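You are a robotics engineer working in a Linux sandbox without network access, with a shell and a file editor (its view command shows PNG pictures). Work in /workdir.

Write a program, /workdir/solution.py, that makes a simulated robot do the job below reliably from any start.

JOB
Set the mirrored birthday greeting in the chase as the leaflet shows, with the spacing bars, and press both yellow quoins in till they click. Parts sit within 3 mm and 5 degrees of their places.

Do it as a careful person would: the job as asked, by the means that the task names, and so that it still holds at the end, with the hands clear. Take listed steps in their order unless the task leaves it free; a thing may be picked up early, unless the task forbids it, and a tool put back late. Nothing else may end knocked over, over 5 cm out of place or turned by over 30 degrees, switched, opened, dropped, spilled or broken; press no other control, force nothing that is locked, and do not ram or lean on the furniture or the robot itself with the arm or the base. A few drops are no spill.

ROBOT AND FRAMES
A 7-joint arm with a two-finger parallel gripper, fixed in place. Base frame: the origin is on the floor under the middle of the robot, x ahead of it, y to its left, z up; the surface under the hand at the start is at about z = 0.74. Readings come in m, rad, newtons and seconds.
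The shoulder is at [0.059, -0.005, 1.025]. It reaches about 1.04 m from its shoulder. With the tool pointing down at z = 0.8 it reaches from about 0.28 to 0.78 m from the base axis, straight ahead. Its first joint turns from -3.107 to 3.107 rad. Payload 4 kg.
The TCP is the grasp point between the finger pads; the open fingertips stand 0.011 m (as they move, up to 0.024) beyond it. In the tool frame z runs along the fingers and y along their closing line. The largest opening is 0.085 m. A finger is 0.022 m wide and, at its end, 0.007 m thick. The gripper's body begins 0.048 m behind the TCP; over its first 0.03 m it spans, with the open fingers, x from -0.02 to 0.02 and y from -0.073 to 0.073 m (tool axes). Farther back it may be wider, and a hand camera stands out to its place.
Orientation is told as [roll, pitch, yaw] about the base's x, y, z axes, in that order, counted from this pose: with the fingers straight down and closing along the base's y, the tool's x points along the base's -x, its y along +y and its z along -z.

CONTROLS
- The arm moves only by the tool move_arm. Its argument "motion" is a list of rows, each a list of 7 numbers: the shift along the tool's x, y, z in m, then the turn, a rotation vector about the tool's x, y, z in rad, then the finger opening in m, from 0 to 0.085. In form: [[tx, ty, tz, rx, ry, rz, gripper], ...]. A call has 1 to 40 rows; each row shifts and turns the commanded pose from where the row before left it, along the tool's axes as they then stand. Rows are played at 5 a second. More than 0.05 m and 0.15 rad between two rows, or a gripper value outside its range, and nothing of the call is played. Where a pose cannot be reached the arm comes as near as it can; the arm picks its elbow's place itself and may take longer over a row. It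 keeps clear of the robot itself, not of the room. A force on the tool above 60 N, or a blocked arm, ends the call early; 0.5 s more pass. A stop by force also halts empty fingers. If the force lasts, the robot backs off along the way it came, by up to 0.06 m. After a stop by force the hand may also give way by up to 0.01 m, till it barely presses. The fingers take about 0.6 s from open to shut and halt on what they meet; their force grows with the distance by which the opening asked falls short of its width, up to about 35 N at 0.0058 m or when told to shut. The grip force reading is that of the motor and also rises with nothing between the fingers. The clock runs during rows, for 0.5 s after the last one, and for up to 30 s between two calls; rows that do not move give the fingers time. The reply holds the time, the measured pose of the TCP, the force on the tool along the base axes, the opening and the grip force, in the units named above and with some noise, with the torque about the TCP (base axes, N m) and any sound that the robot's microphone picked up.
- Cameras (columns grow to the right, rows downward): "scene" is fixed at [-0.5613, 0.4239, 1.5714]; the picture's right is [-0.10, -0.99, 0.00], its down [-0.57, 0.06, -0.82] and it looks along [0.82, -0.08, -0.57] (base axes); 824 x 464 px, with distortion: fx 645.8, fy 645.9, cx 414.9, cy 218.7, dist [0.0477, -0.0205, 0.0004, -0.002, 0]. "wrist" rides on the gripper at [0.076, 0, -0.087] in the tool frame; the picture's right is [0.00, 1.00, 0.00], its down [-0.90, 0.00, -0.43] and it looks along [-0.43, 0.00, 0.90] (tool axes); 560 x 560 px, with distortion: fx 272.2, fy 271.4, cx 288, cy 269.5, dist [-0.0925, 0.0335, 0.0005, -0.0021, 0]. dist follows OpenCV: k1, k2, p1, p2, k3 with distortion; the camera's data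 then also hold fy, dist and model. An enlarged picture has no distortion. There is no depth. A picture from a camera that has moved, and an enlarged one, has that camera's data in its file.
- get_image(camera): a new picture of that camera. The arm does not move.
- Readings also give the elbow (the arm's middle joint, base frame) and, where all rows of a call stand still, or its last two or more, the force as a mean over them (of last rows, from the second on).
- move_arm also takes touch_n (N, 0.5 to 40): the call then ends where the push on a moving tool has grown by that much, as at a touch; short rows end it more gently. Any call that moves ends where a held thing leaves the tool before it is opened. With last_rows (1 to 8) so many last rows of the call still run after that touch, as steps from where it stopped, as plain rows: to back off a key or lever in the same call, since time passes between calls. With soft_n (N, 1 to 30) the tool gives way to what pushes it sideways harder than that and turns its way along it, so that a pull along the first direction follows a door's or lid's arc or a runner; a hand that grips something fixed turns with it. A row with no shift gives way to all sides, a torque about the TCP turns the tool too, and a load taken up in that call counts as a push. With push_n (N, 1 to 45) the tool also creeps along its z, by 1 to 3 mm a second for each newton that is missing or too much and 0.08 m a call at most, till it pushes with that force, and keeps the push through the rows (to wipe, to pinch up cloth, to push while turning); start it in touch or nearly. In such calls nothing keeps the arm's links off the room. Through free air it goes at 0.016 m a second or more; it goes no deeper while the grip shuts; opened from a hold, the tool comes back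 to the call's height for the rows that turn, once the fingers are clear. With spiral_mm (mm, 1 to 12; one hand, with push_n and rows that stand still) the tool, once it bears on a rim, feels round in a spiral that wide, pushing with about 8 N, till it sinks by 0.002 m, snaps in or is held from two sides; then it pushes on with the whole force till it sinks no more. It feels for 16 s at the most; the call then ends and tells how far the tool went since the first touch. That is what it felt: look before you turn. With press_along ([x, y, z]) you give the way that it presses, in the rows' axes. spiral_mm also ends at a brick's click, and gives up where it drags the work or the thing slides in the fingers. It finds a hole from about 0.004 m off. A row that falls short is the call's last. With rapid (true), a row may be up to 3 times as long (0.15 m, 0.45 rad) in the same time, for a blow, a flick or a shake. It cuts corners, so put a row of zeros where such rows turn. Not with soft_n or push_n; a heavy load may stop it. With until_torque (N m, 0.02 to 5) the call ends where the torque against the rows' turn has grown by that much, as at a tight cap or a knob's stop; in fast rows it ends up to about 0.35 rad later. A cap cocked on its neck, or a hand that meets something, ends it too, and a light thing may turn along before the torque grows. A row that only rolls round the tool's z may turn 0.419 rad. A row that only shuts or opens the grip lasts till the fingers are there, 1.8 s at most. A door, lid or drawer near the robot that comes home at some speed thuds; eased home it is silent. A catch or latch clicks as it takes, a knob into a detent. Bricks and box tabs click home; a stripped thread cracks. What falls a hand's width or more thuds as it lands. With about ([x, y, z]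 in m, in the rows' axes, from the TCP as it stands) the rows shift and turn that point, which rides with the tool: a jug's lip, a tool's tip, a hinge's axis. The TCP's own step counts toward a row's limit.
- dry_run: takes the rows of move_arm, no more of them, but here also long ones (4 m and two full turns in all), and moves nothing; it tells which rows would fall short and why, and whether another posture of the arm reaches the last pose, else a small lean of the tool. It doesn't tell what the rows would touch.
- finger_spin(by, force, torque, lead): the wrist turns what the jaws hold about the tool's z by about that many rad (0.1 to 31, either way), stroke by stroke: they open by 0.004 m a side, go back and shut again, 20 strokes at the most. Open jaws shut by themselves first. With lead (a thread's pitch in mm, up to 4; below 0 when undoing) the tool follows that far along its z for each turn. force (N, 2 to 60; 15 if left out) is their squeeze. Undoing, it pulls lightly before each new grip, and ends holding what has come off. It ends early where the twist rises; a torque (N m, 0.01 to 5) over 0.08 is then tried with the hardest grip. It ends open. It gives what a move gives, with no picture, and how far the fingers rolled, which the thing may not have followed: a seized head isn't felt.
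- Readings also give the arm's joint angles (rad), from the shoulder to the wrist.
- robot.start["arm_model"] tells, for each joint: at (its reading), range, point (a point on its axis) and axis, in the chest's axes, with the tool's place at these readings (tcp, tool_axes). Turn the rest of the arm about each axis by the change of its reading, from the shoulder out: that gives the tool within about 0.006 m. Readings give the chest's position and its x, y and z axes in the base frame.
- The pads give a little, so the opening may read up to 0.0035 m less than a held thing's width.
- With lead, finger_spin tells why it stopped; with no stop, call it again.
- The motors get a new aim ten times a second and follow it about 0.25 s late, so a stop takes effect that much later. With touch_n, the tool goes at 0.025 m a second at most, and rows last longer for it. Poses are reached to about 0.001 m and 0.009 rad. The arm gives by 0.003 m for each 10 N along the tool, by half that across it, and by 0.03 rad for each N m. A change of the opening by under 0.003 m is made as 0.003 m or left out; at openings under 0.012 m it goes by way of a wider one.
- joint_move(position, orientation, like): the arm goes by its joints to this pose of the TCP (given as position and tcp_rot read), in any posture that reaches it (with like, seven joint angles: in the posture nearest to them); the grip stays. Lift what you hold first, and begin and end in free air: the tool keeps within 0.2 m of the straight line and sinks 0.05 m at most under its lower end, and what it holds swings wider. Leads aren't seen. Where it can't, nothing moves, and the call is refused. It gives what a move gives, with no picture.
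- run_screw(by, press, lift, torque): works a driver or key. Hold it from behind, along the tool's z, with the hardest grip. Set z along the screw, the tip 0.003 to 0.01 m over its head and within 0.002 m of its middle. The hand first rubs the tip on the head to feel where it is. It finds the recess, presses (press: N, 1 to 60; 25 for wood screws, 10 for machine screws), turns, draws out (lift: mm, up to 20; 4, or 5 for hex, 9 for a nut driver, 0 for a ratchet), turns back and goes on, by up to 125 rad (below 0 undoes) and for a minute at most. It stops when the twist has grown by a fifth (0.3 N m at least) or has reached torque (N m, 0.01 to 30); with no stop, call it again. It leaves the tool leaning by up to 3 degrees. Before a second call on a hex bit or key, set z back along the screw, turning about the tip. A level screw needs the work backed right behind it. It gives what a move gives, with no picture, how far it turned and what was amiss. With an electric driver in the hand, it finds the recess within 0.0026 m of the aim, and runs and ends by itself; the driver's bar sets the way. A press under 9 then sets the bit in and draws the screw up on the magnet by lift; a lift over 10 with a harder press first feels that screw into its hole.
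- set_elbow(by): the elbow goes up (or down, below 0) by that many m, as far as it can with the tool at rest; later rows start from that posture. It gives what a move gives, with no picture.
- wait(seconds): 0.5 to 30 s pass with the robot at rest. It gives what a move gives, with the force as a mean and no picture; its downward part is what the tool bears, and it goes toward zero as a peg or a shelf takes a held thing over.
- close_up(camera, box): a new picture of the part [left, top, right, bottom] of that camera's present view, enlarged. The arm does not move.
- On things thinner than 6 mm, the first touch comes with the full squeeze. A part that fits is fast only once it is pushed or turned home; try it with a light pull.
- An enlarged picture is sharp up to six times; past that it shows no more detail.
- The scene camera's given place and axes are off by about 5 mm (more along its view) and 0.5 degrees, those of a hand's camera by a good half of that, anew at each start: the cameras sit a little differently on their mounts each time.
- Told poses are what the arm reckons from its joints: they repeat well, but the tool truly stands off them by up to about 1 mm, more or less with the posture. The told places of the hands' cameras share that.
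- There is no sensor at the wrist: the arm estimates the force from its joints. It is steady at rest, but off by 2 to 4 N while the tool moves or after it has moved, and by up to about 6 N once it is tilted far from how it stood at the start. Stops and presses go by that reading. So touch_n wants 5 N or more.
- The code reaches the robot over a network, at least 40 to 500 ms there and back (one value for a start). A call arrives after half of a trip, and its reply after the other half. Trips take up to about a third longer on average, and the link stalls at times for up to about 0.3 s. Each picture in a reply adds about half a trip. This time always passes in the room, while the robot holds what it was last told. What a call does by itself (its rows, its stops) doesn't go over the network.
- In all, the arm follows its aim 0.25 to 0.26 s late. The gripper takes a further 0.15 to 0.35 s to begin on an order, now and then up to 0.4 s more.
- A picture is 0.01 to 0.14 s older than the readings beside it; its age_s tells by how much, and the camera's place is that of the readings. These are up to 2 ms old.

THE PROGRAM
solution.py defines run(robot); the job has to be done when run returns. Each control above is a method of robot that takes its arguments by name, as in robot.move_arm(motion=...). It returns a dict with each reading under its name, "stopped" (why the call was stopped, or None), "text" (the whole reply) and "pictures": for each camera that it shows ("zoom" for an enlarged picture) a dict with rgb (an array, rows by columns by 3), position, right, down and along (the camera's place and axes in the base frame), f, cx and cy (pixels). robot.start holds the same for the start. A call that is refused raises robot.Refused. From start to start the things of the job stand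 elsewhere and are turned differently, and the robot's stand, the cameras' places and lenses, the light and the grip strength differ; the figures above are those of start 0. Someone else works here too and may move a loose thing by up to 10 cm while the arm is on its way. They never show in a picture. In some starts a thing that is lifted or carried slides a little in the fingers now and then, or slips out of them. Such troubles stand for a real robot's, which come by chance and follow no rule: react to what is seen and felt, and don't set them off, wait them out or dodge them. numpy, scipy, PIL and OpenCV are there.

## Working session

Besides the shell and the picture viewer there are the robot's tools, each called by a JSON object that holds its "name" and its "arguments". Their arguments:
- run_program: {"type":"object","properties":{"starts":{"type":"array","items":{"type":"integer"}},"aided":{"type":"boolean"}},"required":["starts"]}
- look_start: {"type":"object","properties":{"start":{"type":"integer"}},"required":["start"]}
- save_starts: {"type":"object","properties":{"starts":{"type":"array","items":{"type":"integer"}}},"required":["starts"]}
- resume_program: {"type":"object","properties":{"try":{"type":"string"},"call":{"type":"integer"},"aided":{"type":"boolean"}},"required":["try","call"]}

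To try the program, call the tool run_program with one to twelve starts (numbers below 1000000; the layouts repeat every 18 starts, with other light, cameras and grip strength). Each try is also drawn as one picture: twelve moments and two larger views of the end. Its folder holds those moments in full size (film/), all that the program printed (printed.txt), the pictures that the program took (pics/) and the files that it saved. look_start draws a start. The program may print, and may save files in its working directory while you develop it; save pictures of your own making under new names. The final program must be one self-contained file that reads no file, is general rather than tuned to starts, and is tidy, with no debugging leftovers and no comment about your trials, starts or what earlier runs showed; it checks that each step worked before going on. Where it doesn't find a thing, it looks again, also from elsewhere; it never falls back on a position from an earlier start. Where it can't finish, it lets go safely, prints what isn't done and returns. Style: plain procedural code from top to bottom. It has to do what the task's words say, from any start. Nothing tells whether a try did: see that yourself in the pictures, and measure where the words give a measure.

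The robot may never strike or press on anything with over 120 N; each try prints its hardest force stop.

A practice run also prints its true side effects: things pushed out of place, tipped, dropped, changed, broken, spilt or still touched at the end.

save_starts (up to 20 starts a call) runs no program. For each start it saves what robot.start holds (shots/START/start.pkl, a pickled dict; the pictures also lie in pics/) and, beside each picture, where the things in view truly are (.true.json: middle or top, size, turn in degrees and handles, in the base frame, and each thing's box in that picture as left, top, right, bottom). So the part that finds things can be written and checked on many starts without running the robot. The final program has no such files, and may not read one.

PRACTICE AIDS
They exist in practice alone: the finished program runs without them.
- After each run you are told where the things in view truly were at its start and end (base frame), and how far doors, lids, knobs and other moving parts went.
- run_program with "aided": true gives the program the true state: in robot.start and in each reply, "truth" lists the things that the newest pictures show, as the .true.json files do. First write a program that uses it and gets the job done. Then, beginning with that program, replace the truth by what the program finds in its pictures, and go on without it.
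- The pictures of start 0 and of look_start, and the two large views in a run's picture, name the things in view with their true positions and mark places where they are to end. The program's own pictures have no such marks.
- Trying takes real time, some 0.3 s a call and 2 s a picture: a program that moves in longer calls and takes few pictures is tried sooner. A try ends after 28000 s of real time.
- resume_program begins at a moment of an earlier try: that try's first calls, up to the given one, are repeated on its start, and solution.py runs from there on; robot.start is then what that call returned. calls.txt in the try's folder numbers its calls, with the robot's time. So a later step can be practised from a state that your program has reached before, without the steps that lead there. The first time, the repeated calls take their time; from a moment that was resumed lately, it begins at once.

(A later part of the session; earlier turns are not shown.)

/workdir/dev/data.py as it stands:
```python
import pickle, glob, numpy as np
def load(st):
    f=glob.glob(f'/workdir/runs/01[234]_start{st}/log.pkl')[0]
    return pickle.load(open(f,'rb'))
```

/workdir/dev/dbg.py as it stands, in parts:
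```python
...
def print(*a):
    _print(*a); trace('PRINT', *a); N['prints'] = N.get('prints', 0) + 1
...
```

```bash
cd /workdir/dev; cat p7_grip.py p8_set.py
```

```text
# ---------------------------------------------------------------- taking a part and laying it aside

def turns_left(kind, R):
    """How many quarter turns a part is from lying the right way up."""
    return round(1 - max(R[2] @ twin[:, 2] for twin in SHAPES[kind]["same"]))


def grips(kind, pose):
    """Ways to hold a part, the most natural first: a cost, the pose of the tool, and the load that it then has."""
    half, upward, found = SHAPES[kind]["half"], np.argmax(abs(pose[0][2])), []
    top = np.sign(pose[0][2, upward]) * LEVEL[upward]
    for across, sign, pitch in product(range(3), (1, -1), either_way(0.26, 0.52, 0.79, 1.05)):
        if across == upward or half[across] > 0.03:
            continue
        relief = SHAPES[kind]["relief"] * (across == 2)
        along, width, y = 3 - upward - across, 2 * half[across] + relief, sign * LEVEL[across]
        z = turn(pitch * y) @ -top
        axes = np.c_[np.cross(y, z), y, z]
        for offset, depth in product(either_way(0.004, 0.02, 0.038), np.array([10, 8, 6.5, 5, 3, 1.5, 0, -1.4]) * MM):
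            tip = (half[upward] - depth) * top + offset * LEVEL[along] + relief / 2 * UP
            bite = depth + 0.009 * abs(np.sin(pitch))
            if abs(offset) > half[along] - 3 * MM or bite < 4.9 * MM:
                continue
            grip = axes, tip - fingertip(width) * z
            load = inverse(grip)
            end_hidden = "bar" in kind and not 0.018 < load[1][0] + half[along] * np.cos(pitch) < 0.105
            cost = (0.5 * abs(pitch) + (3 if kind == "silver bar" else 0.3) * abs(offset) / half[along]
                    + 60 * max(0.01 - bite, 0) + 0.6 * end_hidden + 0.3 * (width > 0.04))
            found += [(cost + 2 * abs(roll), grip, tip, roll * LEVEL[along],
                       {"kind": kind, "pose": load, "width": width, "askew": abs(roll)})
                      for roll in either_way(0.15, 0.3, 0.4)]
    for cost, grip, tip, roll, held in sorted(found, key=lambda option: option[0]):
        yield cost, joined(pose, joined((turn(roll), tip - turn(roll) @ tip), grip)), held


def best_grip(thing, use):
    """The pose, opening and load of the best grip on a thing for which use(load) has a plan; None if there is none."""
    boxes, own = obstacles(thing["pose"][1], 0.25, thing), [body(thing["kind"], thing["pose"])]
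    least, best = np.inf, None
    for cost, pose, held in grips(thing["kind"], thing["pose"]):
        if cost > least:
            break
        strain = awkwardness(pose)
        if strain is None or wrist_turn(shifted(pose, 0.05 * UP), 3 * MM) is None:
            continue
        shut = clearance(pose, held["width"], boxes)
        if shut < MM:
            continue
        room, opening = max((min(shut, clearance(pose, held["width"] + spare, boxes + own)) + spare / 100,
                             held["width"] + spare) for spare in (0.018, 0.012, 0.006))
        cost += strain + 0.5 * ramp(room, 5 * MM, MM) + 0.3 * sum(
            norm(pose[1] - p) < 8 * MM and norm(turn_vector(R.T @ pose[0])) < 0.1 for R, p in S["missed"])
        plan = room > MM and cost < least and use(held)
        if plan and cost + plan[0] < least:
            least, best = cost + plan[0], (pose, opening, held)
    return best


def pick(thing, pose, opening, held):
    """Takes a thing and lifts it.  False, with the hand empty, if it wasn't there as expected."""
    if reach_down(pose, opening):
        if -4.5 * MM < set_fingers(0) - held["width"] < 2 * MM + 0.014 * held["askew"]:
            S["things"] = [other for other in S["things"] if other is not thing]
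            S["held"] = held
            rise()
            return bool(S["held"])
        set_fingers(opening)
        rise()
    print(f"The grip on the {name_of(held['kind'])} missed.")
    S["missed"].append(pose)
    return False


def load_view():
    kind, pose = S["held"]["kind"], joined(S["tool"], S["held"]["pose"])
    return snap(corners_of((*pose, SHAPES[kind]["half"] + 0.025)))


def check_load(view):
    """Measures how the load sits in the fingers.  False if the picture doesn't show it clearly."""
    held, tool = S["held"], S["tool"]
    kind, pose = held["kind"], joined(tool, held["pose"])
    boxes = near(fixtures() + bodies(S["things"]), pose[1], 0.12)
    held_by = stiffness([0.01, 0.001, 0.003, 0.005, 0.15, 0.02], tool[0])
    tip, fits = fingertip(held["width"]) * UP, []
    for pitch, shift in product(either_way(0.07, 0.2, 0.4), either_way(0.006, 0.012)):
        slid = joined((turn(pitch * Y), tip - turn(pitch * Y) @ tip + shift * X), held["pose"])
        fitted = fit(kind, joined(tool, slid), [view], WIDE if fits else WIDE[4:], held_by, boxes)
        doubt = 0.3 * ramp(roughness(kind, fitted, [view], boxes), 0.2, 0.5) + 0.04 * bool(pitch or shift)
        fits.append((agreement(kind, fitted, [view], boxes) - doubt, fitted))
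        if fits[-1][0] > 0.7 and "bar" not in kind:
            break
    merit, pose = max(fits, key=lambda option: option[0])
    if merit > 0.3:
        held["pose"] = joined(inverse(tool), pose)
    return merit > 0.3


def check_load_turned():
    """The same with the hand turned, for when glare washes out the load's colour."""
    R, point = S["tool"]
    turned = [(tool_axes(heading_of(R) + spin), point + 0.02 * UP) for spin in (1.0, -1.0)]
    return any(S["held"] and is_passable(pose, 0.008) and travel(pose, rest=1) and check_load(load_view())
               for pose in turned)


def free_spots(but):
    """Points on the mats with their costs, the freest and handiest first."""
    others, spots = bodies(S["things"]) + S["tall"], []
    for (R, centre, half), x, y in product(S["mats"], *[np.linspace(-1, 1, 7)] * 2):
        point = centre + R @ ((half - [0.03, 0.03, 0]) * [x, y, 1])
        crowding = sum(0.15 * len(near(others, point, distance)) for distance in (0.03, 0.05, 0.08))
        stretch = abs(norm((point - SHOULDER)[:2]) - 0.56)
        if all(norm(point - other) > 0.04 for other in but):
            spots.append((crowding + 2 * stretch + 0.5 * norm(point - S["tool"][1]), point))
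    return sorted(spots, key=lambda spot: spot[0])


def releases(held, turns):
    """Poses over a spot from which a load settles that many quarter turns from the right way up; with their falls.

    A bar can't be turned about its length between the fingers, so it is let go tipped, and topples the rest of the
    way.  A block that has swivelled in the fingers may be let go on an edge.
    """
    kind, half, grip = held["kind"], SHAPES[held["kind"]]["half"], inverse(held["pose"])
    table, topples = [(LEVEL, -0.1 * UP, np.array([1, 1, 0.1]))], "bar" in kind
    tips = either_way(0.75) if topples else either_way(0.12, 0.24) if held is S["held"] else [0]
    for tip, up in product(tips, (*LEVEL, *-LEVEL)):
        flat = turn_between(up, UP) if up[2] >= 0 else turn(np.pi * X)
        R, toppling = flat @ turn(tip * (LEVEL[np.argmax(half)] if topples else grip[0][:, 1])), topples and tip != 0
        if turns_left(kind, flat) == turns and abs(flat[2]) @ half < 0.02 and (R @ grip[0])[2, 2] < -0.4:
            lying = R, abs(R[2]) @ half * UP
            room = clearance(joined(lying, grip), held["width"] + (0.003 if toppling else 0.008), table)
            if toppling or room > MM:
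                fall = max(0.5 * MM - room, 0) + 6 * MM * S["topples"] * toppling
                yield shifted(lying, fall * UP), fall


def rest_for(held, turns, spots):
    """A cost, a pose of the tool and a spot for laying a load down that many quarter turns from the right way up.

    A part on its side is best laid facing across the arm, since the wrist can lean that way for the next turn.
    """
    kind, grip = held["kind"], inverse(held["pose"])
    for (lying, fall), (cost, spot) in product(releases(held, turns), spots[:25]):
        boxes = [box for box in obstacles(spot, 0.25) if box[1][2] + box[2][2] > spot[2] + MM]
        parts = [joined((about_z(step * np.pi / 6), spot), lying) for step in range(12)]
        strains = [(strain + 0.7 * abs(part[0][:, 2] @ outward(spot)), step) for step, part in enumerate(parts)
                   for strain in [awkwardness(joined(part, grip))] if strain is not None]
        for strain, step in sorted(strains):
            pose = joined(parts[step], grip)
            if (wrist_turn(shifted(pose, 0.05 * UP), 5 * MM) is not None and is_on_mat(body(kind, parts[step]))
                    and (not boxes or not overlaps(kind, parts[step], boxes, -8 * MM)
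                         and clearance(pose, held["width"] + 0.012, boxes) > 2 * MM)):
                return 0.3 * (cost - spots[0][0]) + strain + 200 * fall, pose, spot
    return None


def is_on_mat(box):
    return any((abs((corners_of(box) - centre) @ R)[:, :2] < half[:2] - 4 * MM).all() for R, centre, half in S["mats"])


def let_go(level):
    """Opens the fingers as far as there is room, so that the load settles on a level, and draws them up."""
    held, S["held"] = S["held"], None
    pose = joined(S["tool"], held["pose"])
    boxes = obstacles(pose[1], 0.15)
    spares = [spare for spare in (0.012, 0.007) if clearance(S["tool"], held["width"] + spare, boxes) > 0.5 * MM]
    set_fingers(held["width"] + max(spares, default=0.003))
    S["things"].append({"kind": held["kind"], "pose": laid_flat(held["kind"], pose, level), "merit": SURE})
    S["topples"] += "bar" in held["kind"] and abs(pose[0][2]).max() < 0.85
    rise()


def lay_aside():
    """Lays the load on a free spot of a mat, as nearly the right way up as the grip allows."""
    blocked = []
    while S["held"]:
        check_load(load_view())
        spots = free_spots(blocked)
        plan = next(filter(None, (rest_for(S["held"], turns, spots) for turns in range(3))), None)
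        if plan and len(blocked) < 4:
            blocked.append(plan[2])
            if not travel(shifted(plan[1], 0.03 * UP)):
                continue
            move(shifted(plan[1], -2.5 * MM * UP), 2 * MM, touch_n=6)
            if S["tool"][1][2] > plan[1][1][2] + 5 * MM:
                rise()
                continue
        else:
            move(shifted(S["tool"], (S["table"] - min(map(bottom, moving_boxes(S["tool"])))) * UP), 2 * MM, touch_n=6)
        if S["held"]:
            let_go(S["table"] + MAT)


def take(thing, use):
    """Picks a thing up for a use, or else so that it can be laid down better.  None if no grip is free."""
    turns, spots = turns_left(thing["kind"], thing["pose"][0]), free_spots([])
    uses = [use] * bool(use and not turns) + [
        lambda held, left=left: rest_for(held, left, spots) for left in range(max(turns - 1, 0), turns + 1)]
    grip = next(filter(None, (best_grip(thing, use) for use in uses)), None)
    return grip and pick(thing, *grip)


# ---------------------------------------------------------------- setting the forme

# Where a part is lowered into the chase, from its place, to leave room for the fingers; and the step by which
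# that spot is varied when the part doesn't go in.  In mm.
ENTRY = {"brown bar": ((-5, -17), (-1, -1)), "red bar": ((1.1, -19), (-0.6, 0)), "silver bar": ((1, -15), (0.8, 0)),
         "quoin": ((0, -0.5), (0, 0.4)), **dict.fromkeys(TYPE, ((-7, -12), (-1.5, -1)))}
# A part that fits closely is led in along one side of its gap: that side, the tilt toward it, and the height
# of the part's leading edge over the floor while it moves up to that side.
GUIDE = {"red bar": (X, 0.0, 0.0175), "silver bar": (X, 0.07, 0.009), "quoin": (-Y, 0.3, 0.0115)}
# How far a part may stay short of its place: at first, after several pushes, and once it can't be pushed any more.
SNUG, LOOSE, LIMIT = 0.7 * MM, 2.2 * MM, 3 * MM


def forme():
    """The parts in the leaflet's order: the middle of each in the chase, and the ways in which it is pushed there."""
    slots = []

    def add(kinds, right, top, ways):
        for kind in kinds:
            half = SHAPES[kind]["half"]
            place = np.array([right * MM, top * MM, FLOOR - SHAPES["chase"]["half"][2]]) + half * [-1, -1, 1]
            slots.append({"kind": kind, "place": place, "ways": ways, "play": SNUG, "steps": 0, "presses": 0})
            right -= 2 * half[0] / MM

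    add(ROWS[0], 98.5, 57.6, (Y, X))
    add(["brown bar"], 98.5, 21.6, (Y, X))
    add(ROWS[1], 98.5, 9.6, (Y, X))
    add(["red bar"], -81.6, 57.6, (Y,))
    add(["silver bar"], 97.5, -26.4, (Y,))
    add(["quoin"], 70, -41.1, (X, -X))
    add(["quoin"], -22, -41.1, (X, -X))
    return slots


def offsets(thing, slot):
    """How far the corners of a thing are from those of a place, in the axes of the chase."""
    (R, centre), shape = in_chase(thing["pose"]), SHAPES[slot["kind"]]
    twins = shape["same"] + [about_z(np.pi)] * (slot["kind"] == "H")
    R = max((R @ twin for twin in twins), key=np.trace)
    return corners_of((R, centre, shape["half"])) - corners_of((LEVEL, slot["place"], shape["half"]))


def holders():
    """For each place, the part that lies flat at it or at its entry; None where there is none."""
    found = []
    for slot in S["slots"]:
        options = [(abs(off).max(), index) for index, thing in enumerate(S["things"])
                   if thing["kind"] == slot["kind"] and not any(thing is other for other in found)
                   for off in [offsets(thing, slot)]
                   if (off > [-0.016, -0.028, -0.003]).all() and (off < [0.008, 0.004, 0.003]).all()
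                   and np.ptp(off, axis=0).max() < 0.011 + 0.09 * SHAPES[slot["kind"]]["half"].max()]
        found.append(S["things"][min(options)[1]] if options else None)
    return found


def loose_things():
    placed = holders()
    return [thing for thing in S["things"] if not any(thing is other for other in placed)]


def way_in(held, seated, drop):
    """Poses of the tool from over the chase down to a drop above the pose that would seat the load on the floor."""
    way, tilt, height = GUIDE.get(held["kind"], (0 * X, 0.0, drop))
    half, ahead, level = SHAPES[held["kind"]]["half"], S["chase"][0] @ way, shifted(seated, height * UP)
    rim = joined(seated, held["pose"])[1] + abs(half @ way) * ahead + (WALL - FLOOR - half[2]) * UP
    lean = turn(tilt * np.cross(UP, ahead))
    leaning = joined((lean, rim - lean @ rim), level)
    apart = shifted(leaning, -2.5 * MM * ahead)
    return [shifted(apart, (0.027 - height) * UP), apart, leaning, level, shifted(seated, drop * UP)]


def can_let_go(pose, width, boxes):
    return all(clearance(pose, width + spare, boxes) > 0.6 * MM for spare in (3 * MM, 0))


def entry_for(slot, held, attempt=0):
    """A cost and the way in for a load at the entry to a place, as deep as the fingers can go; else None."""
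    entry, step = np.array(ENTRY[slot["kind"]]) * MM
    middle = slot["place"] + [*(entry + attempt * step), 0]
    boxes, options = obstacles(joined(S["chase"], (LEVEL, middle))[1], 0.2), []
    for twin in SHAPES[slot["kind"]]["same"] if held["askew"] < 0.2 else ():
        seated = joined(S["chase"], joined((twin, middle), inverse(held["pose"])))
        strain = awkwardness(seated) if seated[0][2, 2] < -0.8 else None
        centred = joined(seated, (LEVEL, held["pose"][1] * Y))
        drops = list(takewhile(lambda drop: can_let_go(shifted(centred, drop * UP), held["width"], boxes),
                               np.r_[9.5:5:-0.5, 4.5:0:-1] * MM if strain is not None else ()))
        poses = drops and way_in(held, seated, drops[-1])
        if poses and awkwardness(poses[0]) is not None and clearance(poses[1], held["width"], boxes) > 0:
            lined_up = held is S["held"] and is_at(poses[0], 0.03, 0.6)
            options.append((strain + 50 * drops[-1] - lined_up, poses))
    return min(options, key=lambda option: option[0], default=None)


def line_up(slot, attempt):
    """Brings the load over its entry, by a picture that shows both it and the chase.  Gives the way in, or None."""
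    plan, measured = entry_for(slot, S["held"], attempt), False
    for _ in range(4):
        if not plan or not travel(plan[1][0], rest=1):
            return None
        view, boxes = load_view(), bodies(S["things"]) + moving_boxes(S["tool"])[-1:]
        measured = check_load(view) or measured or check_load_turned()
        chase = fit("chase", S["chase"], [view], NEAR, stiffness([MM, MM, 1e-5, 1e-4, 1e-4, 0.003]), boxes)
        if not measured or match("chase", chase, [view], boxes) < 0.3:
            return None
        follow_chase(chase)
        plan = entry_for(slot, S["held"], attempt)
        if plan and is_at(plan[1][0], 5 * MM, 0.05):
            return move(plan[1][0]) and plan[1]
    return None


def enter(slot):
    """Lowers the load into the chase at the entry to its place and lets go.  False if it doesn't go in."""
    held = S["held"]
    for attempt in either_way(1, 2):
        poses = line_up(slot, attempt)
        if not poses:
            return False
        play([pose for a, b in zip(poses, poses[1:]) if norm(b[1] - a[1]) > 0.1 * MM
              for pose in line(a, b, 2 * MM, 0.04)], touch_n=9)
        if S["held"] and "bar" in held["kind"]:
            check_load(load_view())
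        if not S["held"]:
            return False
        corners = corners_of(body(held["kind"], joined(S["tool"], held["pose"]), False))
        underside = np.sort(corners[:, 2])[:4] - S["table"]
        if underside.max() < WALL - 2 * MM and underside.mean() < WALL - 3 * MM:
            let_go(S["table"] + FLOOR)
            return True
        print(f"The {name_of(held['kind'])} caught on its way in.")
        if not rise():
            return False
    return False


def push_for(thing, slot, way):
    """A push of a part toward its place: the opening, first pose and stroke of the fingers, and the part's gain."""
    half, overshoot = SHAPES[slot["kind"]]["half"], 0.8 * MM * (slot["kind"] != "quoin")
    length, ahead = max((slot["place"] - in_chase(thing["pose"])[1]) @ way, 0), S["chase"][0] @ way
    rear = thing["pose"][1] * [1, 1, 0] - abs(half @ way) * ahead + (S["table"] + FLOOR) * UP
    boxes, own = obstacles(rear, 0.2, thing), [body(thing["kind"], thing["pose"])]
    heading, least, best = work_heading(), np.inf, None
    spins, openings, heights, shorts = (0, 0.5, -0.5, 1), (0, 0.055), (0.004, 0.0095, 0.0165), (0, 0.007)
    options = [(0.2 * abs(spin) + 2 * opening + 15 * height + 25 * abs(side) + 100 * short,
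                spin, opening, height, side, short)
               for spin, opening, height, short in product(spins, openings, heights, shorts)
               for side in either_way(0.002, 0.004, 0.007) if short + 2 * MM < length or not short]
    for cost, spin, opening, height, side, short in sorted(options):
        R = tool_axes(heading + spin * np.pi)
        edge_on, bite = abs(R[:, 0] @ ahead) > 0.7, 2 * half[2] - height
        front = 0.011 if edge_on else opening / 2 + PAD
        touching = R, rear - front * ahead + side * np.cross(UP, ahead) + (height + fingertip(opening)) * UP
        strain = awkwardness(touching)
        if (cost > least or strain is None or bite < 3 * MM or (opening if edge_on else bite > 5 * MM)
                or clearance(shifted(touching, (length - (short or 1.5 * MM)) * ahead), opening, boxes) < 0.4 * MM):
            continue
        for gap in np.array([0.6, 1, 1.5, 2.5, 4]) * MM:
            first = shifted(touching, -gap * ahead)
            room = min(clearance(first, opening, boxes), gaps(finger_boxes(first, opening)[:2], own).min())
            total = cost + strain + 0.5 * ramp(room, 2.2 * MM, 0.4 * MM)
            if room > 0.4 * MM and total < least:
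                least, best = total, (opening, first, (gap + length - (short or -overshoot)) * ahead, length - short)
    return best


def drag_for(thing, slot, way):
    """The same for closed fingertips that bear on a bar and draw it along, till there is room for a push."""
    length = (slot["place"] - in_chase(thing["pose"])[1]) @ way - 7 * MM
    ahead, top = S["chase"][0] @ way, S["table"] + FLOOR + 2 * SHAPES[slot["kind"]]["half"][2]
    first = tool_axes(work_heading()), thing["pose"][1] * [1, 1, 0] + (top + fingertip(0) + 2 * MM) * UP
    return (0, first, length * ahead, length) if slot["kind"] == "silver bar" and length > MM else None


def shortfall(thing, slot, way):
    return -(offsets(thing, slot) @ way).min()


def push_home(thing, slot):
    """Pushes a part against its neighbours, in each way in which it is short.  False if there is no room."""
    tried = False
    for way in slot["ways"]:
        if shortfall(thing, slot, way) <= slot["play"]:
            continue
        push = push_for(thing, slot, way)
        plan = push or drag_for(thing, slot, way)
        if not plan:
            continue
        tried, (opening, first, stroke, gain) = True, plan
        if not reach_down(first, opening):
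            return True
        if not push:
            move(shifted(first, -6 * MM * UP), MM, touch_n=6)
            first = shifted(S["tool"], -(1.5 + 0.3 * slot["steps"]) * MM * UP)
        last = shifted(first, stroke)
        back = shifted(last, -min(norm(stroke), 4 * MM) * unit(stroke) * bool(push))
        play([first] + line(first, last, 2 * MM) + [last, last, back])
        rise()
        R, centre = in_chase(thing["pose"])
        thing["pose"] = joined(S["chase"], (max(QUARTER_TURNS, key=lambda Q: np.trace(Q.T @ R)), centre + gain * way))
        if shortfall(thing, slot, way) > LOOSE:
            return True
    slot["play"] = min(slot["play"] + 0.3 * MM, LOOSE) if tried else LIMIT
    return tried


def can_work_at(pose):
    return wrist_turn(pose, 0.009) is not None and all(clearance(pose, 0.02, [box]) > 0 for box in S["tall"])


def is_handy(chase):
    """Whether the hand can work all over a chase that lies so, and lean out over a far wall with a quoin."""
    R, centre = chase
    heading, lean = np.arctan2(R[1, 0], R[0, 0]), GUIDE["quoin"][1] * R[:, 0] * (R[:, 1] @ outward(centre) < 0)
    work = [(corner, 0 * lean) for corner in oblong(-0.105, 0.09, -0.05, 0.045)]
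    work += [((x, -0.057), lean) for x in (-0.046, 0.046)]
    return all(any(can_work_at((tool_axes(heading + spin, leaning), centre + R @ [*point, height]))
                   for spin in (0, np.pi)) for (point, leaning), height in product(work, (0.025, 0.06)))


def draw_chase():
    """Slides a chase that lies out of easy reach to the nearest handy spot, by the inside of its leading wall."""
    R, centre = S["chase"]
    boxes = S["mats"] + S["tall"] + bodies(thing for thing in S["things"] if not is_over_chase(thing["pose"][1]))
    for distance, angle in product(np.arange(0.02, 0.125, 0.01), either_way(*np.arange(0.3, 3.1, 0.3))):
        way = about_z(angle) @ -outward(centre)
        inside = centre + way / (abs(way @ R[:, :2]) / (INSIDE - 0.015)).max()
        first = tool_axes(work_heading()), inside + fingertip(0) * UP
        if (all(is_handy(shifted(S["chase"], (distance - spare) * way)) for spare in (0, 0.012))
                and not any(overlaps("chase", (R, centre + share * distance * way), boxes, MM) for share in (0.5, 1))
                and clearance(first, 0, obstacles(inside, 0.2)) > MM):
            if reach_down(first, 0):
                last = shifted(first, (distance + 4 * MM) * way + 4 * MM * UP)
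                play(line(first, last, 3 * MM) + [last, shifted(last, -6 * MM * way)], touch_n=35)
                rise()
                follow_chase(shifted(S["chase"], distance * way))
            return True
    return False


def needs_press(slot):
    """Whether a quoin is yet to lock.  Where it is in doubt which one hasn't, they are pressed in turn."""
    presses = [other["presses"] for other, thing in zip(S["slots"], holders()) if thing and other["kind"] == "quoin"]
    return slot["kind"] == "quoin" and S["locked"] < len(presses) and slot["presses"] == min(presses)


def press(thing, slot):
    """Presses on a quoin, harder and harder, till it clicks."""
    top, locked = thing["pose"][1] + SHAPES["quoin"]["half"][2] * UP, S["locked"]
    if reach_down((tool_axes(work_heading()), top + (fingertip(0) + 1.5 * MM) * UP), 0):
        for force in (15, 30, 45):
            if S["locked"] <= locked:
                call("move_arm", motion=[[0.0] * 7] * 10, push_n=force)
        rise()
    slot["presses"] += 1
    if S["locked"] > locked:
        slot["play"] = LIMIT


def is_home(thing, slot):
    return bool(thing) and all(shortfall(thing, slot, way) <= slot["play"] for way in slot["ways"])


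def unfinished():
    """The places that are not done, each with the part that lies at it."""
    return [(slot, thing) for slot, thing in zip(S["slots"], holders())
            if not is_home(thing, slot) or needs_press(slot)]


def neighbours(thing):
    """The loose parts that may be in the way of a grip on a thing, the nearest first."""
    others = [other for other in loose_things() if other is not thing and other["merit"] > 0.4]
    apart = gaps(bodies([thing]), bodies(others))[0] if others else []
    return [others[index] for index in np.argsort(apart) if apart[index] < 0.04]


def fill(slot):
    """Clears a stray part out of the chase, or else fetches the part for a place.  False if there is no way to."""
    strays = [other for other in loose_things() if is_over_chase(other["pose"][1])]
    thing = examine(strays[0]) if strays else find(slot["kind"])
    if not thing or not any(thing is other for other in loose_things()):
        return bool(strays or thing)
    wanted = thing["kind"] == slot["kind"]
    taken = take(thing, wanted and (lambda held: entry_for(slot, held)))
    if taken and wanted and enter(slot):
        slot["play"] = LOOSE - MM if slot["kind"] == "quoin" else SNUG
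    for other in neighbours(thing):
        if taken is None:
            taken = take(other, None)
    lay_aside()
    return taken is not None
```

```bash
cd /workdir/dev; sed -n '/^def fit/,$p' p2_vision.py; cat dbg.py; cat mk.sh; cat t14.py; tail -5 /workdir/runs/035_start20003/calls.txt | cut -c1-300
```

```text
def fit(kind, pose, views, radii, held_by=FREE, boxes=()):
    """Moves a pose until the edges of the shape lie on those in the views; held_by ties it to where it began."""
    (R, centre), boxes = pose, list(boxes)
    for radius in radii:
        rows = [edge_equations(SHAPES[kind], (R, centre), view, radius * MM, boxes) for view in views]
        back = np.r_[pose[1] - centre, turn_vector(pose[0] @ R.T)]
        A = np.vstack([row[0] for row in rows] + [held_by, 2 * FREE])
        b = np.concatenate([row[1] for row in rows] + [held_by @ back, np.zeros(6)])
        change = np.linalg.solve(A.T @ A, A.T @ b)
        R, centre = turn(change[3:]) @ R, centre + change[:3]
    return R, centre


def remount(mount, views):
    S["mount"] = mount
    for view in views:
        view["pose"] = joined(view["told"], mount)


def calibrate(pose, mount, views, radii, held_by):
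    """Fits the chase and the mounting of the hand's camera together.  Gives the chase, and keeps the mounting."""
    R, centre = pose
    remount(mount, views)
    for radius in radii:
        A = [np.c_[held_by, np.zeros((6, 6))], np.c_[np.zeros((6, 6)), stiffness([0.004] * 3 + [0.01] * 3)]]
        b = [held_by @ np.r_[pose[1] - centre, turn_vector(pose[0] @ R.T)],
             -A[1][:, 6:] @ np.r_[mount[1], turn_vector(mount[0])]]
        for view in views:
            rows, wanted = edge_equations(SHAPES["chase"], (R, centre), view, radius * MM, [])
            axes, eye = view["pose"]
            about_eye = rows[:, 3:] + np.cross(centre - eye, rows[:, :3])
            A.append(np.c_[rows, -rows[:, :3] @ axes, -about_eye @ axes])
            b.append(wanted)
        change = np.linalg.lstsq(np.vstack(A), np.concatenate(b), rcond=None)[0]
        R, centre = turn(change[3:6]) @ R, centre + change[:3]
        mount = joined(mount, (turn(change[9:]), change[6:9]))
        remount(mount, views)
    return R, centre


def match(kind, pose, views, boxes=()):
    """The share of the outline and of the markings that the views bear out; the ends of long things count most."""
    shape, borne, total = SHAPES[kind], 0.0, 2.0
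    lengthwise, ends = pose[0][:, np.argmax(shape["half"])], 2 if kind == "chase" else "bar" in kind
    for view in views:
        play = 0.3 * MM + 0.001 * norm(view["pose"][1] - pose[1])
        found = find_edges(shape, pose, view, 1.5 * play, list(boxes))
        if found:
            _, across, offset, merit, sort = found
            weight = np.where(sort == CREASE, 0.3, 1) * (1 + ends * abs(across @ lengthwise))
            borne += weight @ (merit * np.exp(-0.5 * (offset / play) ** 2))
            total += weight.sum()
    return borne / total


def misfit(kind, pose, views, boxes=()):
    """The share of the faces in view that lack the shape's colour, or that have it where the marking should be."""
    shape, (R, centre), wrong, total = SHAPES[kind], pose, 0.0, 1e-9
    for view in views:
        rays = unit((view["pose"][1] - centre) @ R - shape["spots"])
        facing = dot(rays, shape["normals"])
        points = shape["spots"] @ R.T + centre
        pixels = project(view, points)
        shown = (facing > 0.2) & framed(view, pixels)
        if shown.any() and boxes:
            shown[shown] = ~hidden(points[shown], view["pose"][1], boxes)
        if shown.any():
            up_to_relief = shape["relief"] * rays[shown] / np.maximum(rays[shown, 2:], 0.2)
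            passed = np.array([shape["spots"][shown] + share * up_to_relief for share in (0, 0.5, 1)])
            marked = sample(shape["stamp"], on_stamp(passed)).max(0) * (shape["normals"][shown, 2] > 0)
            own = ramp(likeness(sample(view["image"], pixels[None, shown]), shape["colour"])[0], 0.1, 0.5)
            weight = facing[shown] * (2 * marked - 1) ** 2
            wrong += weight @ abs(own + marked - 1)
            total += weight.sum()
    return wrong / total


def roughness(kind, pose, views, boxes):
    """The sharpest step in brightness on the top of a long bar near its ends, where it should be smooth."""
    half, steps = SHAPES[kind]["half"], [0.0]
    for view, end in product(views, (-1, 1)) if half[0] > 0.05 else ():
        points = pose[1] + (half * [end, 0, 1] - end * np.arange(2.5, 22, 0.5)[:, None] * MM * X) @ pose[0].T
        pixels = project(view, points)
        shown = framed(view, pixels) & ~(hidden(points, view["pose"][1], boxes) if boxes else np.False_)
        light = np.log(sample(view["image"], pixels[None])[0].mean(-1) + 10)
        steps.append(np.max(abs(light[4:] - light[:-4]) * shown[4:] * shown[:-4]))
    return max(steps)


import pickle, time, copy, traceback, base64
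np.set_printoptions(suppress=True, precision=2, linewidth=200)
_G = dict(globals())
LOGF, TRACE = open('log.pkl', 'wb'), open('trace.txt', 'w')
N = dict(call=0, view=0, step=0)
def state():
    return {k: v for k, v in S.items() if k not in ('robot', 'lens', 'reply')}
def log(what, **k):
    pickle.dump(dict(k, what=what, call=N['call']), LOGF); LOGF.flush()
def trace(*a):
    _print(*a, file=TRACE, flush=True)
_print = print
def print(*a):
    _print(*a); trace('PRINT', *a); N['prints'] = N.get('prints', 0) + 1
def told(t):
    if not t: return str(t)
    R, c = t['pose']
    if S.get('chase') and is_over_chase(c):
        R, c = in_chase(t['pose']); w = 'in'
    else: c = c - S['table'] * UP; w = 'at'
    return f"{t['kind'][:3]}:{t.get('merit', 0):.2f} {w}({c[0]*1e3:.1f},{c[1]*1e3:.1f},{c[2]*1e3:.1f}) y{np.degrees(np.arctan2(R[1,0],R[0,0])):.1f} t{np.degrees(np.arccos(np.clip(R[2,2],-1,1))):.0f}"
class Counting:
    def __init__(self, robot): self.robot, self.start, self.Refused = robot, robot.start, robot.Refused
    def __getattr__(self, name):
        def f(**k):
            r = getattr(self.robot, name)(**k); N['call'] += 1; return r
        return f
def view_of(picture, hand=()):
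    view = _G['view_of'](picture, hand)
    view['id'] = N['view']; N['view'] += 1
    log('view', id=view['id'], picture=dict(picture, rgb=cv2.imencode('.png', picture['rgb'])[1]), hand=list(hand), tool=S['tool'], mount=S['mount'])
    return view
def call(control, **arguments):
    ok = _G['call'](control, **arguments); r = S['reply']
    p = in_chase(S['tool'])[1] if S.get('chase') and is_over_chase(S['tool'][1]) else S['tool'][1]
    trace('      ', N['call'], control[:4], len(arguments.get('motion', [])), *[f'{k}={v}' for k, v in arguments.items() if k in ('touch_n', 'push_n')], 't', r['time_s'], 'p', np.round(p * 1e3, 1), 'F', r['ft_force'], 'w', r['width'], 'j', np.round(np.array(r['joint angles'])[[2, 6]], 2), (r['stopped'] or '')[:70], r.get('heard') or '')
    return ok
def revise(views, middle, span):
    log('revise', S=state(), ids=[v['id'] for v in views], middle=middle, span=span)
    old = list(S['things']); t0 = time.process_time()
    _G['revise'](views, middle, span)
    new = [t for t in S['things'] if not any(t is o for o in old)]
    trace('    revise', [v['id'] for v in views], f'{span:.2f} {time.process_time()-t0:.1f}s', len(old), '>', len(S['things']), ' | '.join(map(told, new)))
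def check_load(view):
    log('load', S=state(), id=view['id']); before = S['held']['pose']
    v = _G['check_load'](view)
    a = S['held']['pose']
    trace('    load', N['view'] - 1, bool(v), 'shift', (a[1] - before[1]) * 1e3, 'turn', np.degrees(turn_vector(a[0] @ before[0].T)))
    return v
def follow_chase(pose):
    d = in_chase(pose); trace('    chase', d[1][:2] * 1e3, f'{np.degrees(turn_vector(d[0])[2]):.2f}')
    _G['follow_chase'](pose)
def pick(thing, pose, opening, held):
    g = inverse(held['pose'])
    trace('  pick', told(thing), f"lean {np.degrees(norm(lean_of(pose[0]))):.0f} w {held['width']*1e3:.0f} open {opening*1e3:.0f} askew {held['askew']} tip", (g[1] + g[0][:, 2] * fingertip(held['width'])) * 1e3)
    r = _G['pick'](thing, pose, opening, held); trace('  picked', r); return r
def traced(name, show=lambda r: r):
    def f(*a, **k):
        r = _G[name](*a, **k); trace('  ' + name, show(r)); return r
    globals()[name] = f
traced('examine', told); traced('find', told); traced('enter'); traced('lay_aside'); traced('inspect_chase'); traced('gauge', lambda r: (r, S['table'], S['mount'][1] * 1e3, S['chase'][1], [(b[1], b[0][:, 2], b[2][0]) for b in S['tall']]))
traced('drag_for', lambda r: r and r[3]); traced('take'); traced('draw_chase')
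traced('push_for', lambda r: r and (r[0], in_chase(r[1])[1] * 1e3 - (fingertip(r[0]) * 1e3 - 4) * UP, r[2] @ S['chase'][0] * 1e3, round(np.degrees(heading_of(in_chase(r[1])[0])))))
def next_step():
    log('step', S=state(), step=N['step'])
    left = unfinished()
    if left: trace('STEP', N['step'], 'call', N['call'], 'slot', [k is left[0][0] for k in S['slots']].index(True), left[0][0]['kind'], told(left[0][1]), left[0][1] and offsets(left[0][1], left[0][0]).min(0) * 1e3, f'cpu {time.process_time():.0f}')
    N['step'] += 1
    if left and STOP(left[0][0], left[0][1]) or N.get('prints', 0) > 12 or N['step'] > 70: return False
    return _G['next_step']()
STOP = lambda slot, thing: False
def events(name):
    f = open(name, 'rb')
    while True:
        try: yield pickle.load(f)
        except Exception: return
def resume(robot):
    import glob
    name, hit = glob.glob(f'/workdir/runs/{RES[0]}*/log.pkl')[0], RES[1]
    E = [e for e in events(name) if e['what'] == 'lens' or e['what'] == 'step' and e['step'] == hit]
    lens, e = E[0]['lens'], E[1]; log('lens', lens=lens); trace('RESUME', name, hit)
    S.update(draws=0, locked=0); S.update(e['S']); [k.setdefault('presses', 0) for k in S['slots']]; N.update(call=e['call'], step=hit)
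    S.update(robot=robot, lens=lens, reply=robot.start); aim = S['aim']
    call('wait', seconds=0.5); S['aim'] = aim
def BODY(robot):
    while next_step():
        pass
    rise(); print('left:', [slot['kind'] for slot, _ in unfinished()])
def run(robot):
    robot = Counting(robot)
    try:
        if robot.start['time_s'] > 5: resume(robot); BODY(robot)
        else:
            log('lens', lens=robot.start['pictures']['wrist']); _G['run'](robot)
    except Exception:
        print(traceback.format_exc())
    log('end', S=state())
    print('steps', N['step'], 'calls', N['call'], 'views', N['view'], f'cpu {time.process_time():.0f}')
#!/bin/bash
cd /workdir/dev
cat $(ls p[0-9]_*.py) "$@" > /workdir/solution.py && python3 -m py_compile /workdir/solution.py && wc -l /workdir/solution.py
exec(open('/workdir/dev/off.py').read())
open_log(sys.argv[1]); ims=[]
for i in map(int,sys.argv[2:]):
    k=[j for j,e in enumerate(EV) if e['what']=='view' and e['id']==i][0]
    nxt=[e for e in EV[k+1:] if 'S' in e]
    L=[e for e in EV if e['what']=='load' and e['id']==i]
    if L:
        at(L[0]); v=W_(i); check_load(v)
        th=[(S['held']['kind'],joined(S['tool'],S['held']['pose']))]
    else:
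        e=[e for e in nxt if e['what']=='revise'][0]; at(e); V=[W_(j) for j in e['ids']]; revise(V,e['middle'],e['span']); v=W_(i); th=S['things']
    im=draw(v,th,560/v['image'].shape[0]); cv2.putText(im,str(i),(5,20),0,.7,(0,255,255),2); ims.append(im)
sheet(ims,3 if len(ims)>4 or len(ims)==3 else 2)
823 1668.1 s close_up
824 1670.7 s move_arm
825 1672.0 s set_elbow
826 1672.1 s close_up
827 1673.9 s move_arm
```

```bash
cd /workdir; mkdir -p v; python3 -c "
import cv2,glob,numpy as np
ims=[]
for s in (20003,20007,20009):
    f=sorted(glob.glob(f'runs/035_start{s}/film/*.png'))
    print(f[-3:])
    row=[cv2.imread(x) for x in f[-2:]]
    print(row[0].shape)
    ims.append(np.hstack(row))
cv2.imwrite('v/a.png',np.vstack(ims))
"; cat dev/off.py; cat dev/tr.sh
```

```text
['runs/035_start20003/film/09_1163s.png', 'runs/035_start20003/film/10_1359s.png', 'runs/035_start20003/film/11_1674s.png']
(400, 640, 3)
['runs/035_start20007/film/09_1356s.png', 'runs/035_start20007/film/10_1672s.png', 'runs/035_start20007/film/11_2039s.png']
(400, 640, 3)
['runs/035_start20009/film/09_1437s.png', 'runs/035_start20009/film/10_1773s.png', 'runs/035_start20009/film/11_2178s.png']
(400, 640, 3)
import sys,time,json,glob,pickle,os
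sys.path.insert(0,'/workdir/dev')
from data import load
for f in sorted(glob.glob('/workdir/dev/p[0-9]_*.py')): exec(compile(open(f).read(),f,'exec'))
np.set_printoptions(suppress=True,precision=2,linewidth=170)
def views_of(st):
    L=load(st); S['mount']=(LEVEL,np.zeros(3)); V={}
    for t,p,r,_ in L[1:]:
        pose=(Rotation.from_euler('xyz',r['tcp_rot']).as_matrix()@DOWN,np.array(r['position']))
        V.setdefault(t,[]).append(view_of(p,finger_boxes(pose,r['width'])))
    S['white']=table_tint(V['A'][0]); S['table']=0.74
    return V,L[0][3]
def open_run(name):
    global RUN
    RUN=pickle.load(open(glob.glob(f'/workdir/runs/{name}*/log.pkl')[0],'rb')); S.update(RUN['S']); return RUN
def V_(i):
    p=RUN['views'][i]; v=view_of(dict(p,rgb=cv2.imdecode(p['rgb'],1)),p['hand']); v['tool']=p['tool']; return v
def tagged(*tags): return [V_(i) for i,p in enumerate(RUN['views']) if p['tag'] in tags]
def draw(view,things,scale=1.0,text=True,boxes=()):
    im=cv2.resize(np.uint8(view['image'][...,::-1]),None,fx=scale,fy=scale,interpolation=cv2.INTER_CUBIC if scale>=1 else cv2.INTER_AREA)
    for t in things:
        kind,pose,*q=(t['kind'],t['pose'],t.get('merit',0)) if isinstance(t,dict) else t
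        P,_,s=outline(SHAPES[kind],pose,view,list(boxes))
        for u,k in zip((project(view,P)+.5)*scale-.5,s): cv2.circle(im,(int(u[0]*16),int(u[1]*16)),11,[(255,0,255),(255,255,0),(0,255,0),(0,128,255)][k],-1,cv2.LINE_AA,4)
        u=project(view,pose[1])*scale
        if text and len(P): cv2.putText(im,kind[:3]+(' %.2f'%q[0] if q else ''),(int(u[0])-20,int(u[1])-22),0,.45,(0,0,255),1,cv2.LINE_AA)
    return im
def sheet(ims,cols,name='/workdir/v/a.png'):
    ims=list(ims)
    while len(ims)%cols: ims.append(ims[0]*0)
    cv2.imwrite(name,np.vstack([np.hstack(ims[i:i+cols]) for i in range(0,len(ims),cols)]))
def truth_kind(t):
    n=t['name'].split()
    return '*' if n[0]=='star' else n[1].upper() if n[0]=='letter' else 'chase' if n[1]=='chase' else 'quoin' if n[1]=='quoin' else n[0]+' bar'
def open_log(name):
    global EV,VIEWS
    f=open(glob.glob(f'/workdir/runs/{name}*/log.pkl')[0],'rb'); EV=[]
    while True:
        try: EV.append(pickle.load(f))
        except Exception: break
    VIEWS={e['id']:e for e in EV if e['what']=='view'}; S.update([e for e in EV if 'S' in e][-1]['S']); return EV
def W_(i):
    e=VIEWS[i]; p=e['picture']; v=view_of(dict(p,rgb=cv2.imdecode(p['rgb'],1)),e['hand']); v['tool']=e['tool']; v['id']=i; return v
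def at(e):
    import copy; S.update(copy.deepcopy(e['S']))
#!/bin/bash
# short digest of a run's trace
f=$(ls -d /workdir/runs/$1*/trace.txt | head -1)
grep -v "^       " $f | grep -vE "revise|inspect_chase True|lay_aside None|  find |picked True|enter True|take True" | awk '/^    chase/{gsub(/[\[\]]/," "); if ($2*$2+$3*$3>0.6) print; next} {print}' | cut -c1-${2:-170}
```

View /workdir/v/a.png

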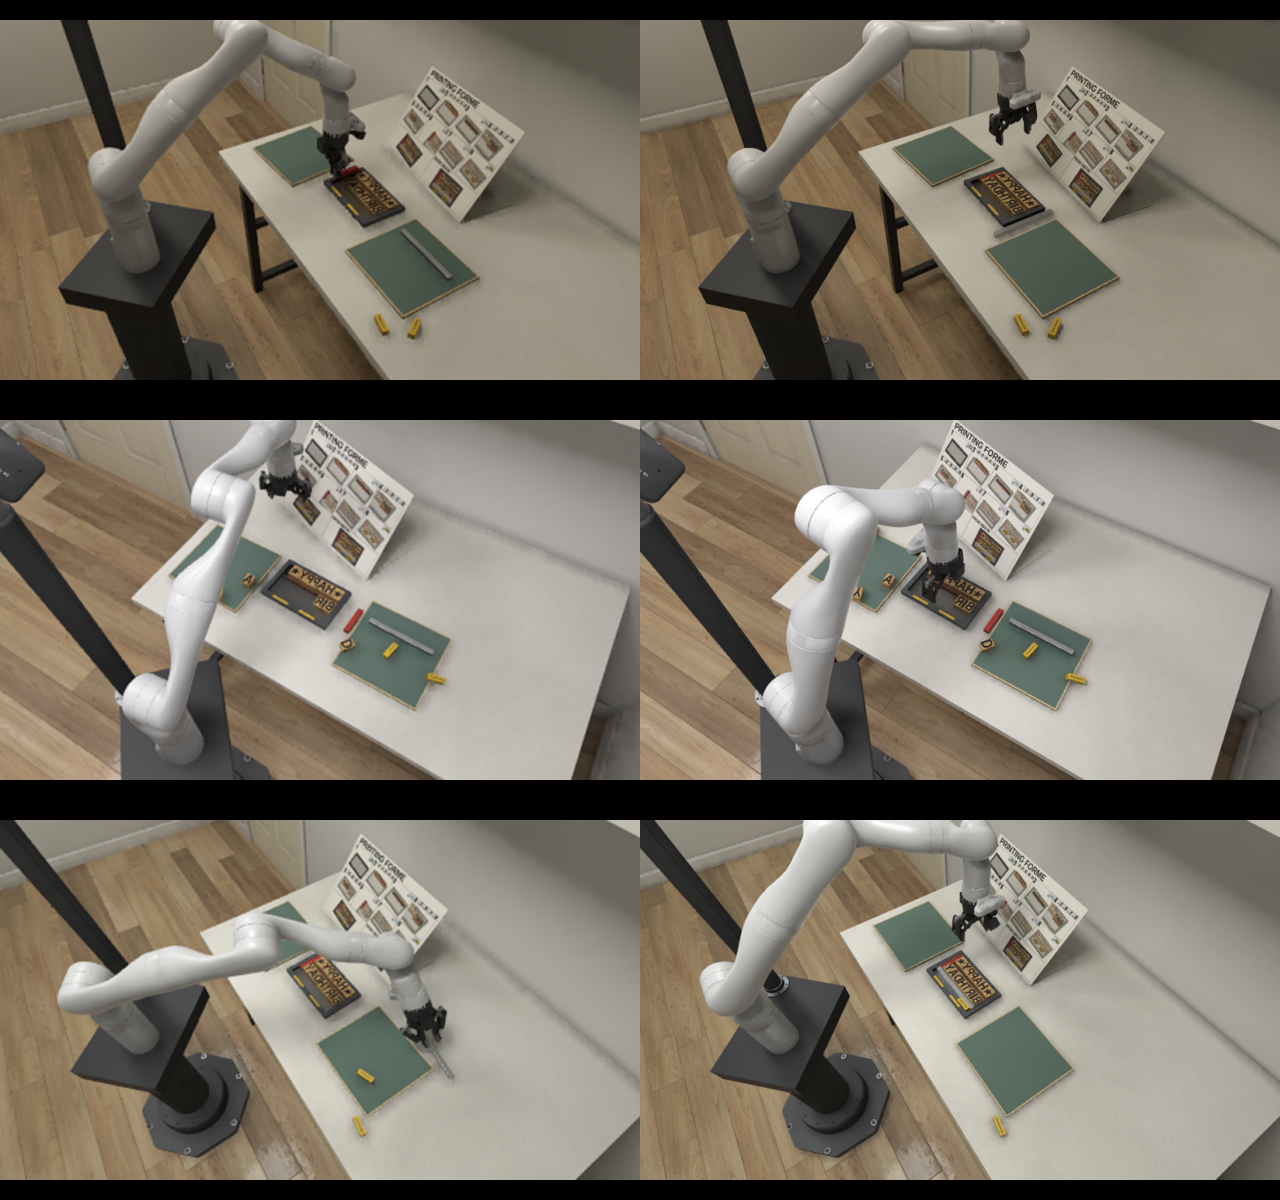

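```bash
cd /workdir/dev; cp -r /workdir/dev /workdir/dev_backup_035 2>/dev/null; cp /workdir/solution.py /workdir/dev_backup_035/final_035.py; ./mk.sh dbg.py
```

```text
1926 /workdir/solution.py
```

{"name": "run_program", "arguments": {"starts": [20003,20007,20009]}}

```text
start 20003: the program ran to its end; ended at 1768 s after 883 calls; force stops 0; side effects: none; picture: runs/036_start20003/film.png
truly, at the start (base frame, m): steel chase middle [0.571, 0.383, 0.75], turned -46.0 degrees; star block middle [0.619, 0.077, 0.756], turned -144.0 degrees; letter h block middle [0.285, 0.569, 0.761], turned 55.0 degrees; letter a block middle [0.216, 0.464, 0.752], turned -139.0 degrees; letter p block middle [0.176, 0.542, 0.761], turned 106.0 degrees; letter p block middle [0.694, 0.105, 0.761], turned 131.0 degrees; letter y block middle [0.409, 0.565, 0.761], turned 104.0 degrees; star block middle [0.438, 0.485, 0.761], turned 173.0 degrees; letter b block middle [0.472, 0.565, 0.761], turned -32.0 degrees; letter i block middle [0.303, 0.49, 0.761], turned 28.0 degrees; letter r block middle [0.834, 0.042, 0.755], turned 175.0 degrees; letter t block middle [0.261, 0.513, 0.761], turned -35.0 degrees; letter h block middle [0.292, 0.683, 0.761], turned -63.0 degrees; letter d block middle [0.603, 0.166, 0.761], turned 171.0 degrees; letter a block middle [0.256, 0.642, 0.761], turned -140.0 degrees; letter y block middle [0.35, 0.51, 0.761], turned 64.0 degrees
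truly, at the end (base frame, m): steel chase middle [0.571, 0.383, 0.75], turned -46.0 degrees; star block middle [0.554, 0.458, 0.758], turned -46.0 degrees; letter h block middle [0.638, 0.37, 0.758], turned -46.0 degrees; letter a block middle [0.621, 0.388, 0.758], turned -46.0 degrees; letter p block middle [0.59, 0.421, 0.758], turned -46.0 degrees; letter p block middle [0.604, 0.406, 0.758], turned -46.0 degrees; letter y block middle [0.518, 0.427, 0.758], turned -46.0 degrees; star block middle [0.657, 0.351, 0.758], turned -46.0 degrees; letter b block middle [0.625, 0.314, 0.758], turned -46.0 degrees; letter i block middle [0.613, 0.327, 0.758], turned -46.0 degrees; letter r block middle [0.601, 0.339, 0.758], turned -46.0 degrees; letter t block middle [0.586, 0.355, 0.758], turned -46.0 degrees; letter h block middle [0.571, 0.371, 0.758], turned -46.0 degrees; letter d block middle [0.554, 0.389, 0.758], turned -46.0 degrees; letter a block middle [0.536, 0.407, 0.758], turned -46.0 degrees; letter y block middle [0.573, 0.438, 0.758], turned -46.0 degrees
The letter Y slipped out of the fingers.
The red bar caught on its way in.
The quoin slipped out of the fingers.
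The forme is set and both quoins have clicked.
steps 54 calls 883 views 227 cpu 85

start 20007: the program ran to its end; ended at 2223 s after 995 calls; force stops 0; side effects: none; picture: runs/036_start20007/film.png
truly, at the start (base frame, m): steel chase middle [0.445, 0.358, 0.75], turned -47.0 degrees; star block middle [0.579, -0.038, 0.752], turned 175.0 degrees; letter h block middle [0.158, 0.503, 0.761], turned 38.0 degrees; letter a block middle [0.112, 0.527, 0.761], turned -43.0 degrees; letter p block middle [0.241, 0.318, 0.75], turned 90.0 degrees; letter p block middle [0.526, -0.005, 0.752], turned 12.0 degrees; letter y block middle [0.29, 0.525, 0.761], turned -135.0 degrees; star block middle [0.373, 0.515, 0.761], turned -24.0 degrees; letter b block middle [0.358, 0.572, 0.758], turned -63.0 degrees; letter i block middle [0.216, 0.562, 0.761], turned 136.0 degrees; letter r block middle [0.537, 0.096, 0.761], turned -87.0 degrees; letter t block middle [0.113, 0.456, 0.758], turned 175.0 degrees; letter h block middle [0.272, 0.639, 0.761], turned 141.0 degrees; letter d block middle [0.513, 0.158, 0.761], turned 98.0 degrees; letter a block middle [0.289, 0.433, 0.761], turned -42.0 degrees; letter y block middle [0.196, 0.409, 0.761], turned 155.0 degrees
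truly, at the end (base frame, m): steel chase middle [0.445, 0.358, 0.75], turned -47.0 degrees; star block middle [0.531, 0.323, 0.758], turned -47.0 degrees; letter h block middle [0.513, 0.343, 0.758], turned -47.0 degrees; letter a block middle [0.495, 0.362, 0.758], turned -47.0 degrees; letter p block middle [0.465, 0.395, 0.758], turned -47.0 degrees; letter p block middle [0.479, 0.379, 0.758], turned -47.0 degrees; letter y block middle [0.392, 0.401, 0.758], turned -47.0 degrees; star block middle [0.43, 0.433, 0.758], turned -47.0 degrees; letter b block middle [0.497, 0.286, 0.758], turned -47.0 degrees; letter i block middle [0.485, 0.299, 0.758], turned -47.0 degrees; letter r block middle [0.473, 0.311, 0.758], turned -47.0 degrees; letter t block middle [0.459, 0.327, 0.758], turned -47.0 degrees; letter h block middle [0.444, 0.344, 0.758], turned -48.0 degrees; letter d block middle [0.427, 0.362, 0.758], turned -48.0 degrees; letter a block middle [0.41, 0.381, 0.758], turned -48.0 degrees; letter y block middle [0.449, 0.412, 0.758], turned -47.0 degrees
The star block slipped out of the fingers.
The grip on the letter P missed.
The brown bar slipped out of the fingers.
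Not done: red bar, silver bar, quoin, quoin.
steps 71 calls 995 views 265 cpu 91

start 20009: the program ran to its end; ended at 2078 s after 845 calls; force stops 0; side effects: none; picture: runs/036_start20009/film.png
truly, at the start (base frame, m): steel chase middle [0.543, 0.301, 0.75], turned -43.0 degrees; star block middle [0.796, 0.021, 0.761], turned 107.0 degrees; letter h block middle [0.281, 0.539, 0.761], turned -74.0 degrees; letter a block middle [0.237, 0.506, 0.761], turned 55.0 degrees; letter p block middle [0.376, 0.397, 0.761], turned 33.0 degrees; letter p block middle [0.678, -0.082, 0.752], turned -60.0 degrees; letter y block middle [0.303, 0.407, 0.761], turned -48.0 degrees; star block middle [0.47, 0.443, 0.761], turned -29.0 degrees; letter b block middle [0.436, 0.596, 0.751], turned -51.0 degrees; letter i block middle [0.234, 0.383, 0.752], turned 107.0 degrees; letter r block middle [0.791, -0.07, 0.752], turned -50.0 degrees; letter t block middle [0.177, 0.441, 0.752], turned -93.0 degrees; letter h block middle [0.366, 0.617, 0.761], turned -111.0 degrees; letter d block middle [0.688, 0.223, 0.758], turned -86.0 degrees; letter a block middle [0.346, 0.364, 0.761], turned -44.0 degrees; letter y block middle [0.404, 0.462, 0.761], turned -145.0 degrees
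truly, at the end (base frame, m): steel chase middle [0.543, 0.301, 0.75], turned -43.0 degrees; star block middle [0.522, 0.375, 0.758], turned -43.0 degrees; letter h block middle [0.611, 0.291, 0.758], turned -43.0 degrees; letter a block middle [0.593, 0.309, 0.758], turned -43.0 degrees; letter p block middle [0.575, 0.325, 0.758], turned -43.0 degrees; letter p block middle [0.56, 0.34, 0.758], turned -43.0 degrees; letter y block middle [0.543, 0.356, 0.758], turned -43.0 degrees; star block middle [0.631, 0.273, 0.758], turned -43.0 degrees; letter b block middle [0.601, 0.235, 0.758], turned -43.0 degrees; letter i block middle [0.589, 0.247, 0.758], turned -43.0 degrees; letter r block middle [0.576, 0.259, 0.758], turned -43.0 degrees; letter t block middle [0.56, 0.273, 0.758], turned -43.0 degrees; letter h block middle [0.544, 0.288, 0.758], turned -43.0 degrees; letter d block middle [0.526, 0.305, 0.758], turned -43.0 degrees; letter a block middle [0.507, 0.323, 0.758], turned -43.0 degrees; letter y block middle [0.488, 0.341, 0.758], turned -43.0 degrees
The silver bar slipped out of the fingers.
The forme is set and both quoins have clicked.
steps 48 calls 845 views 222 cpu 82
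```

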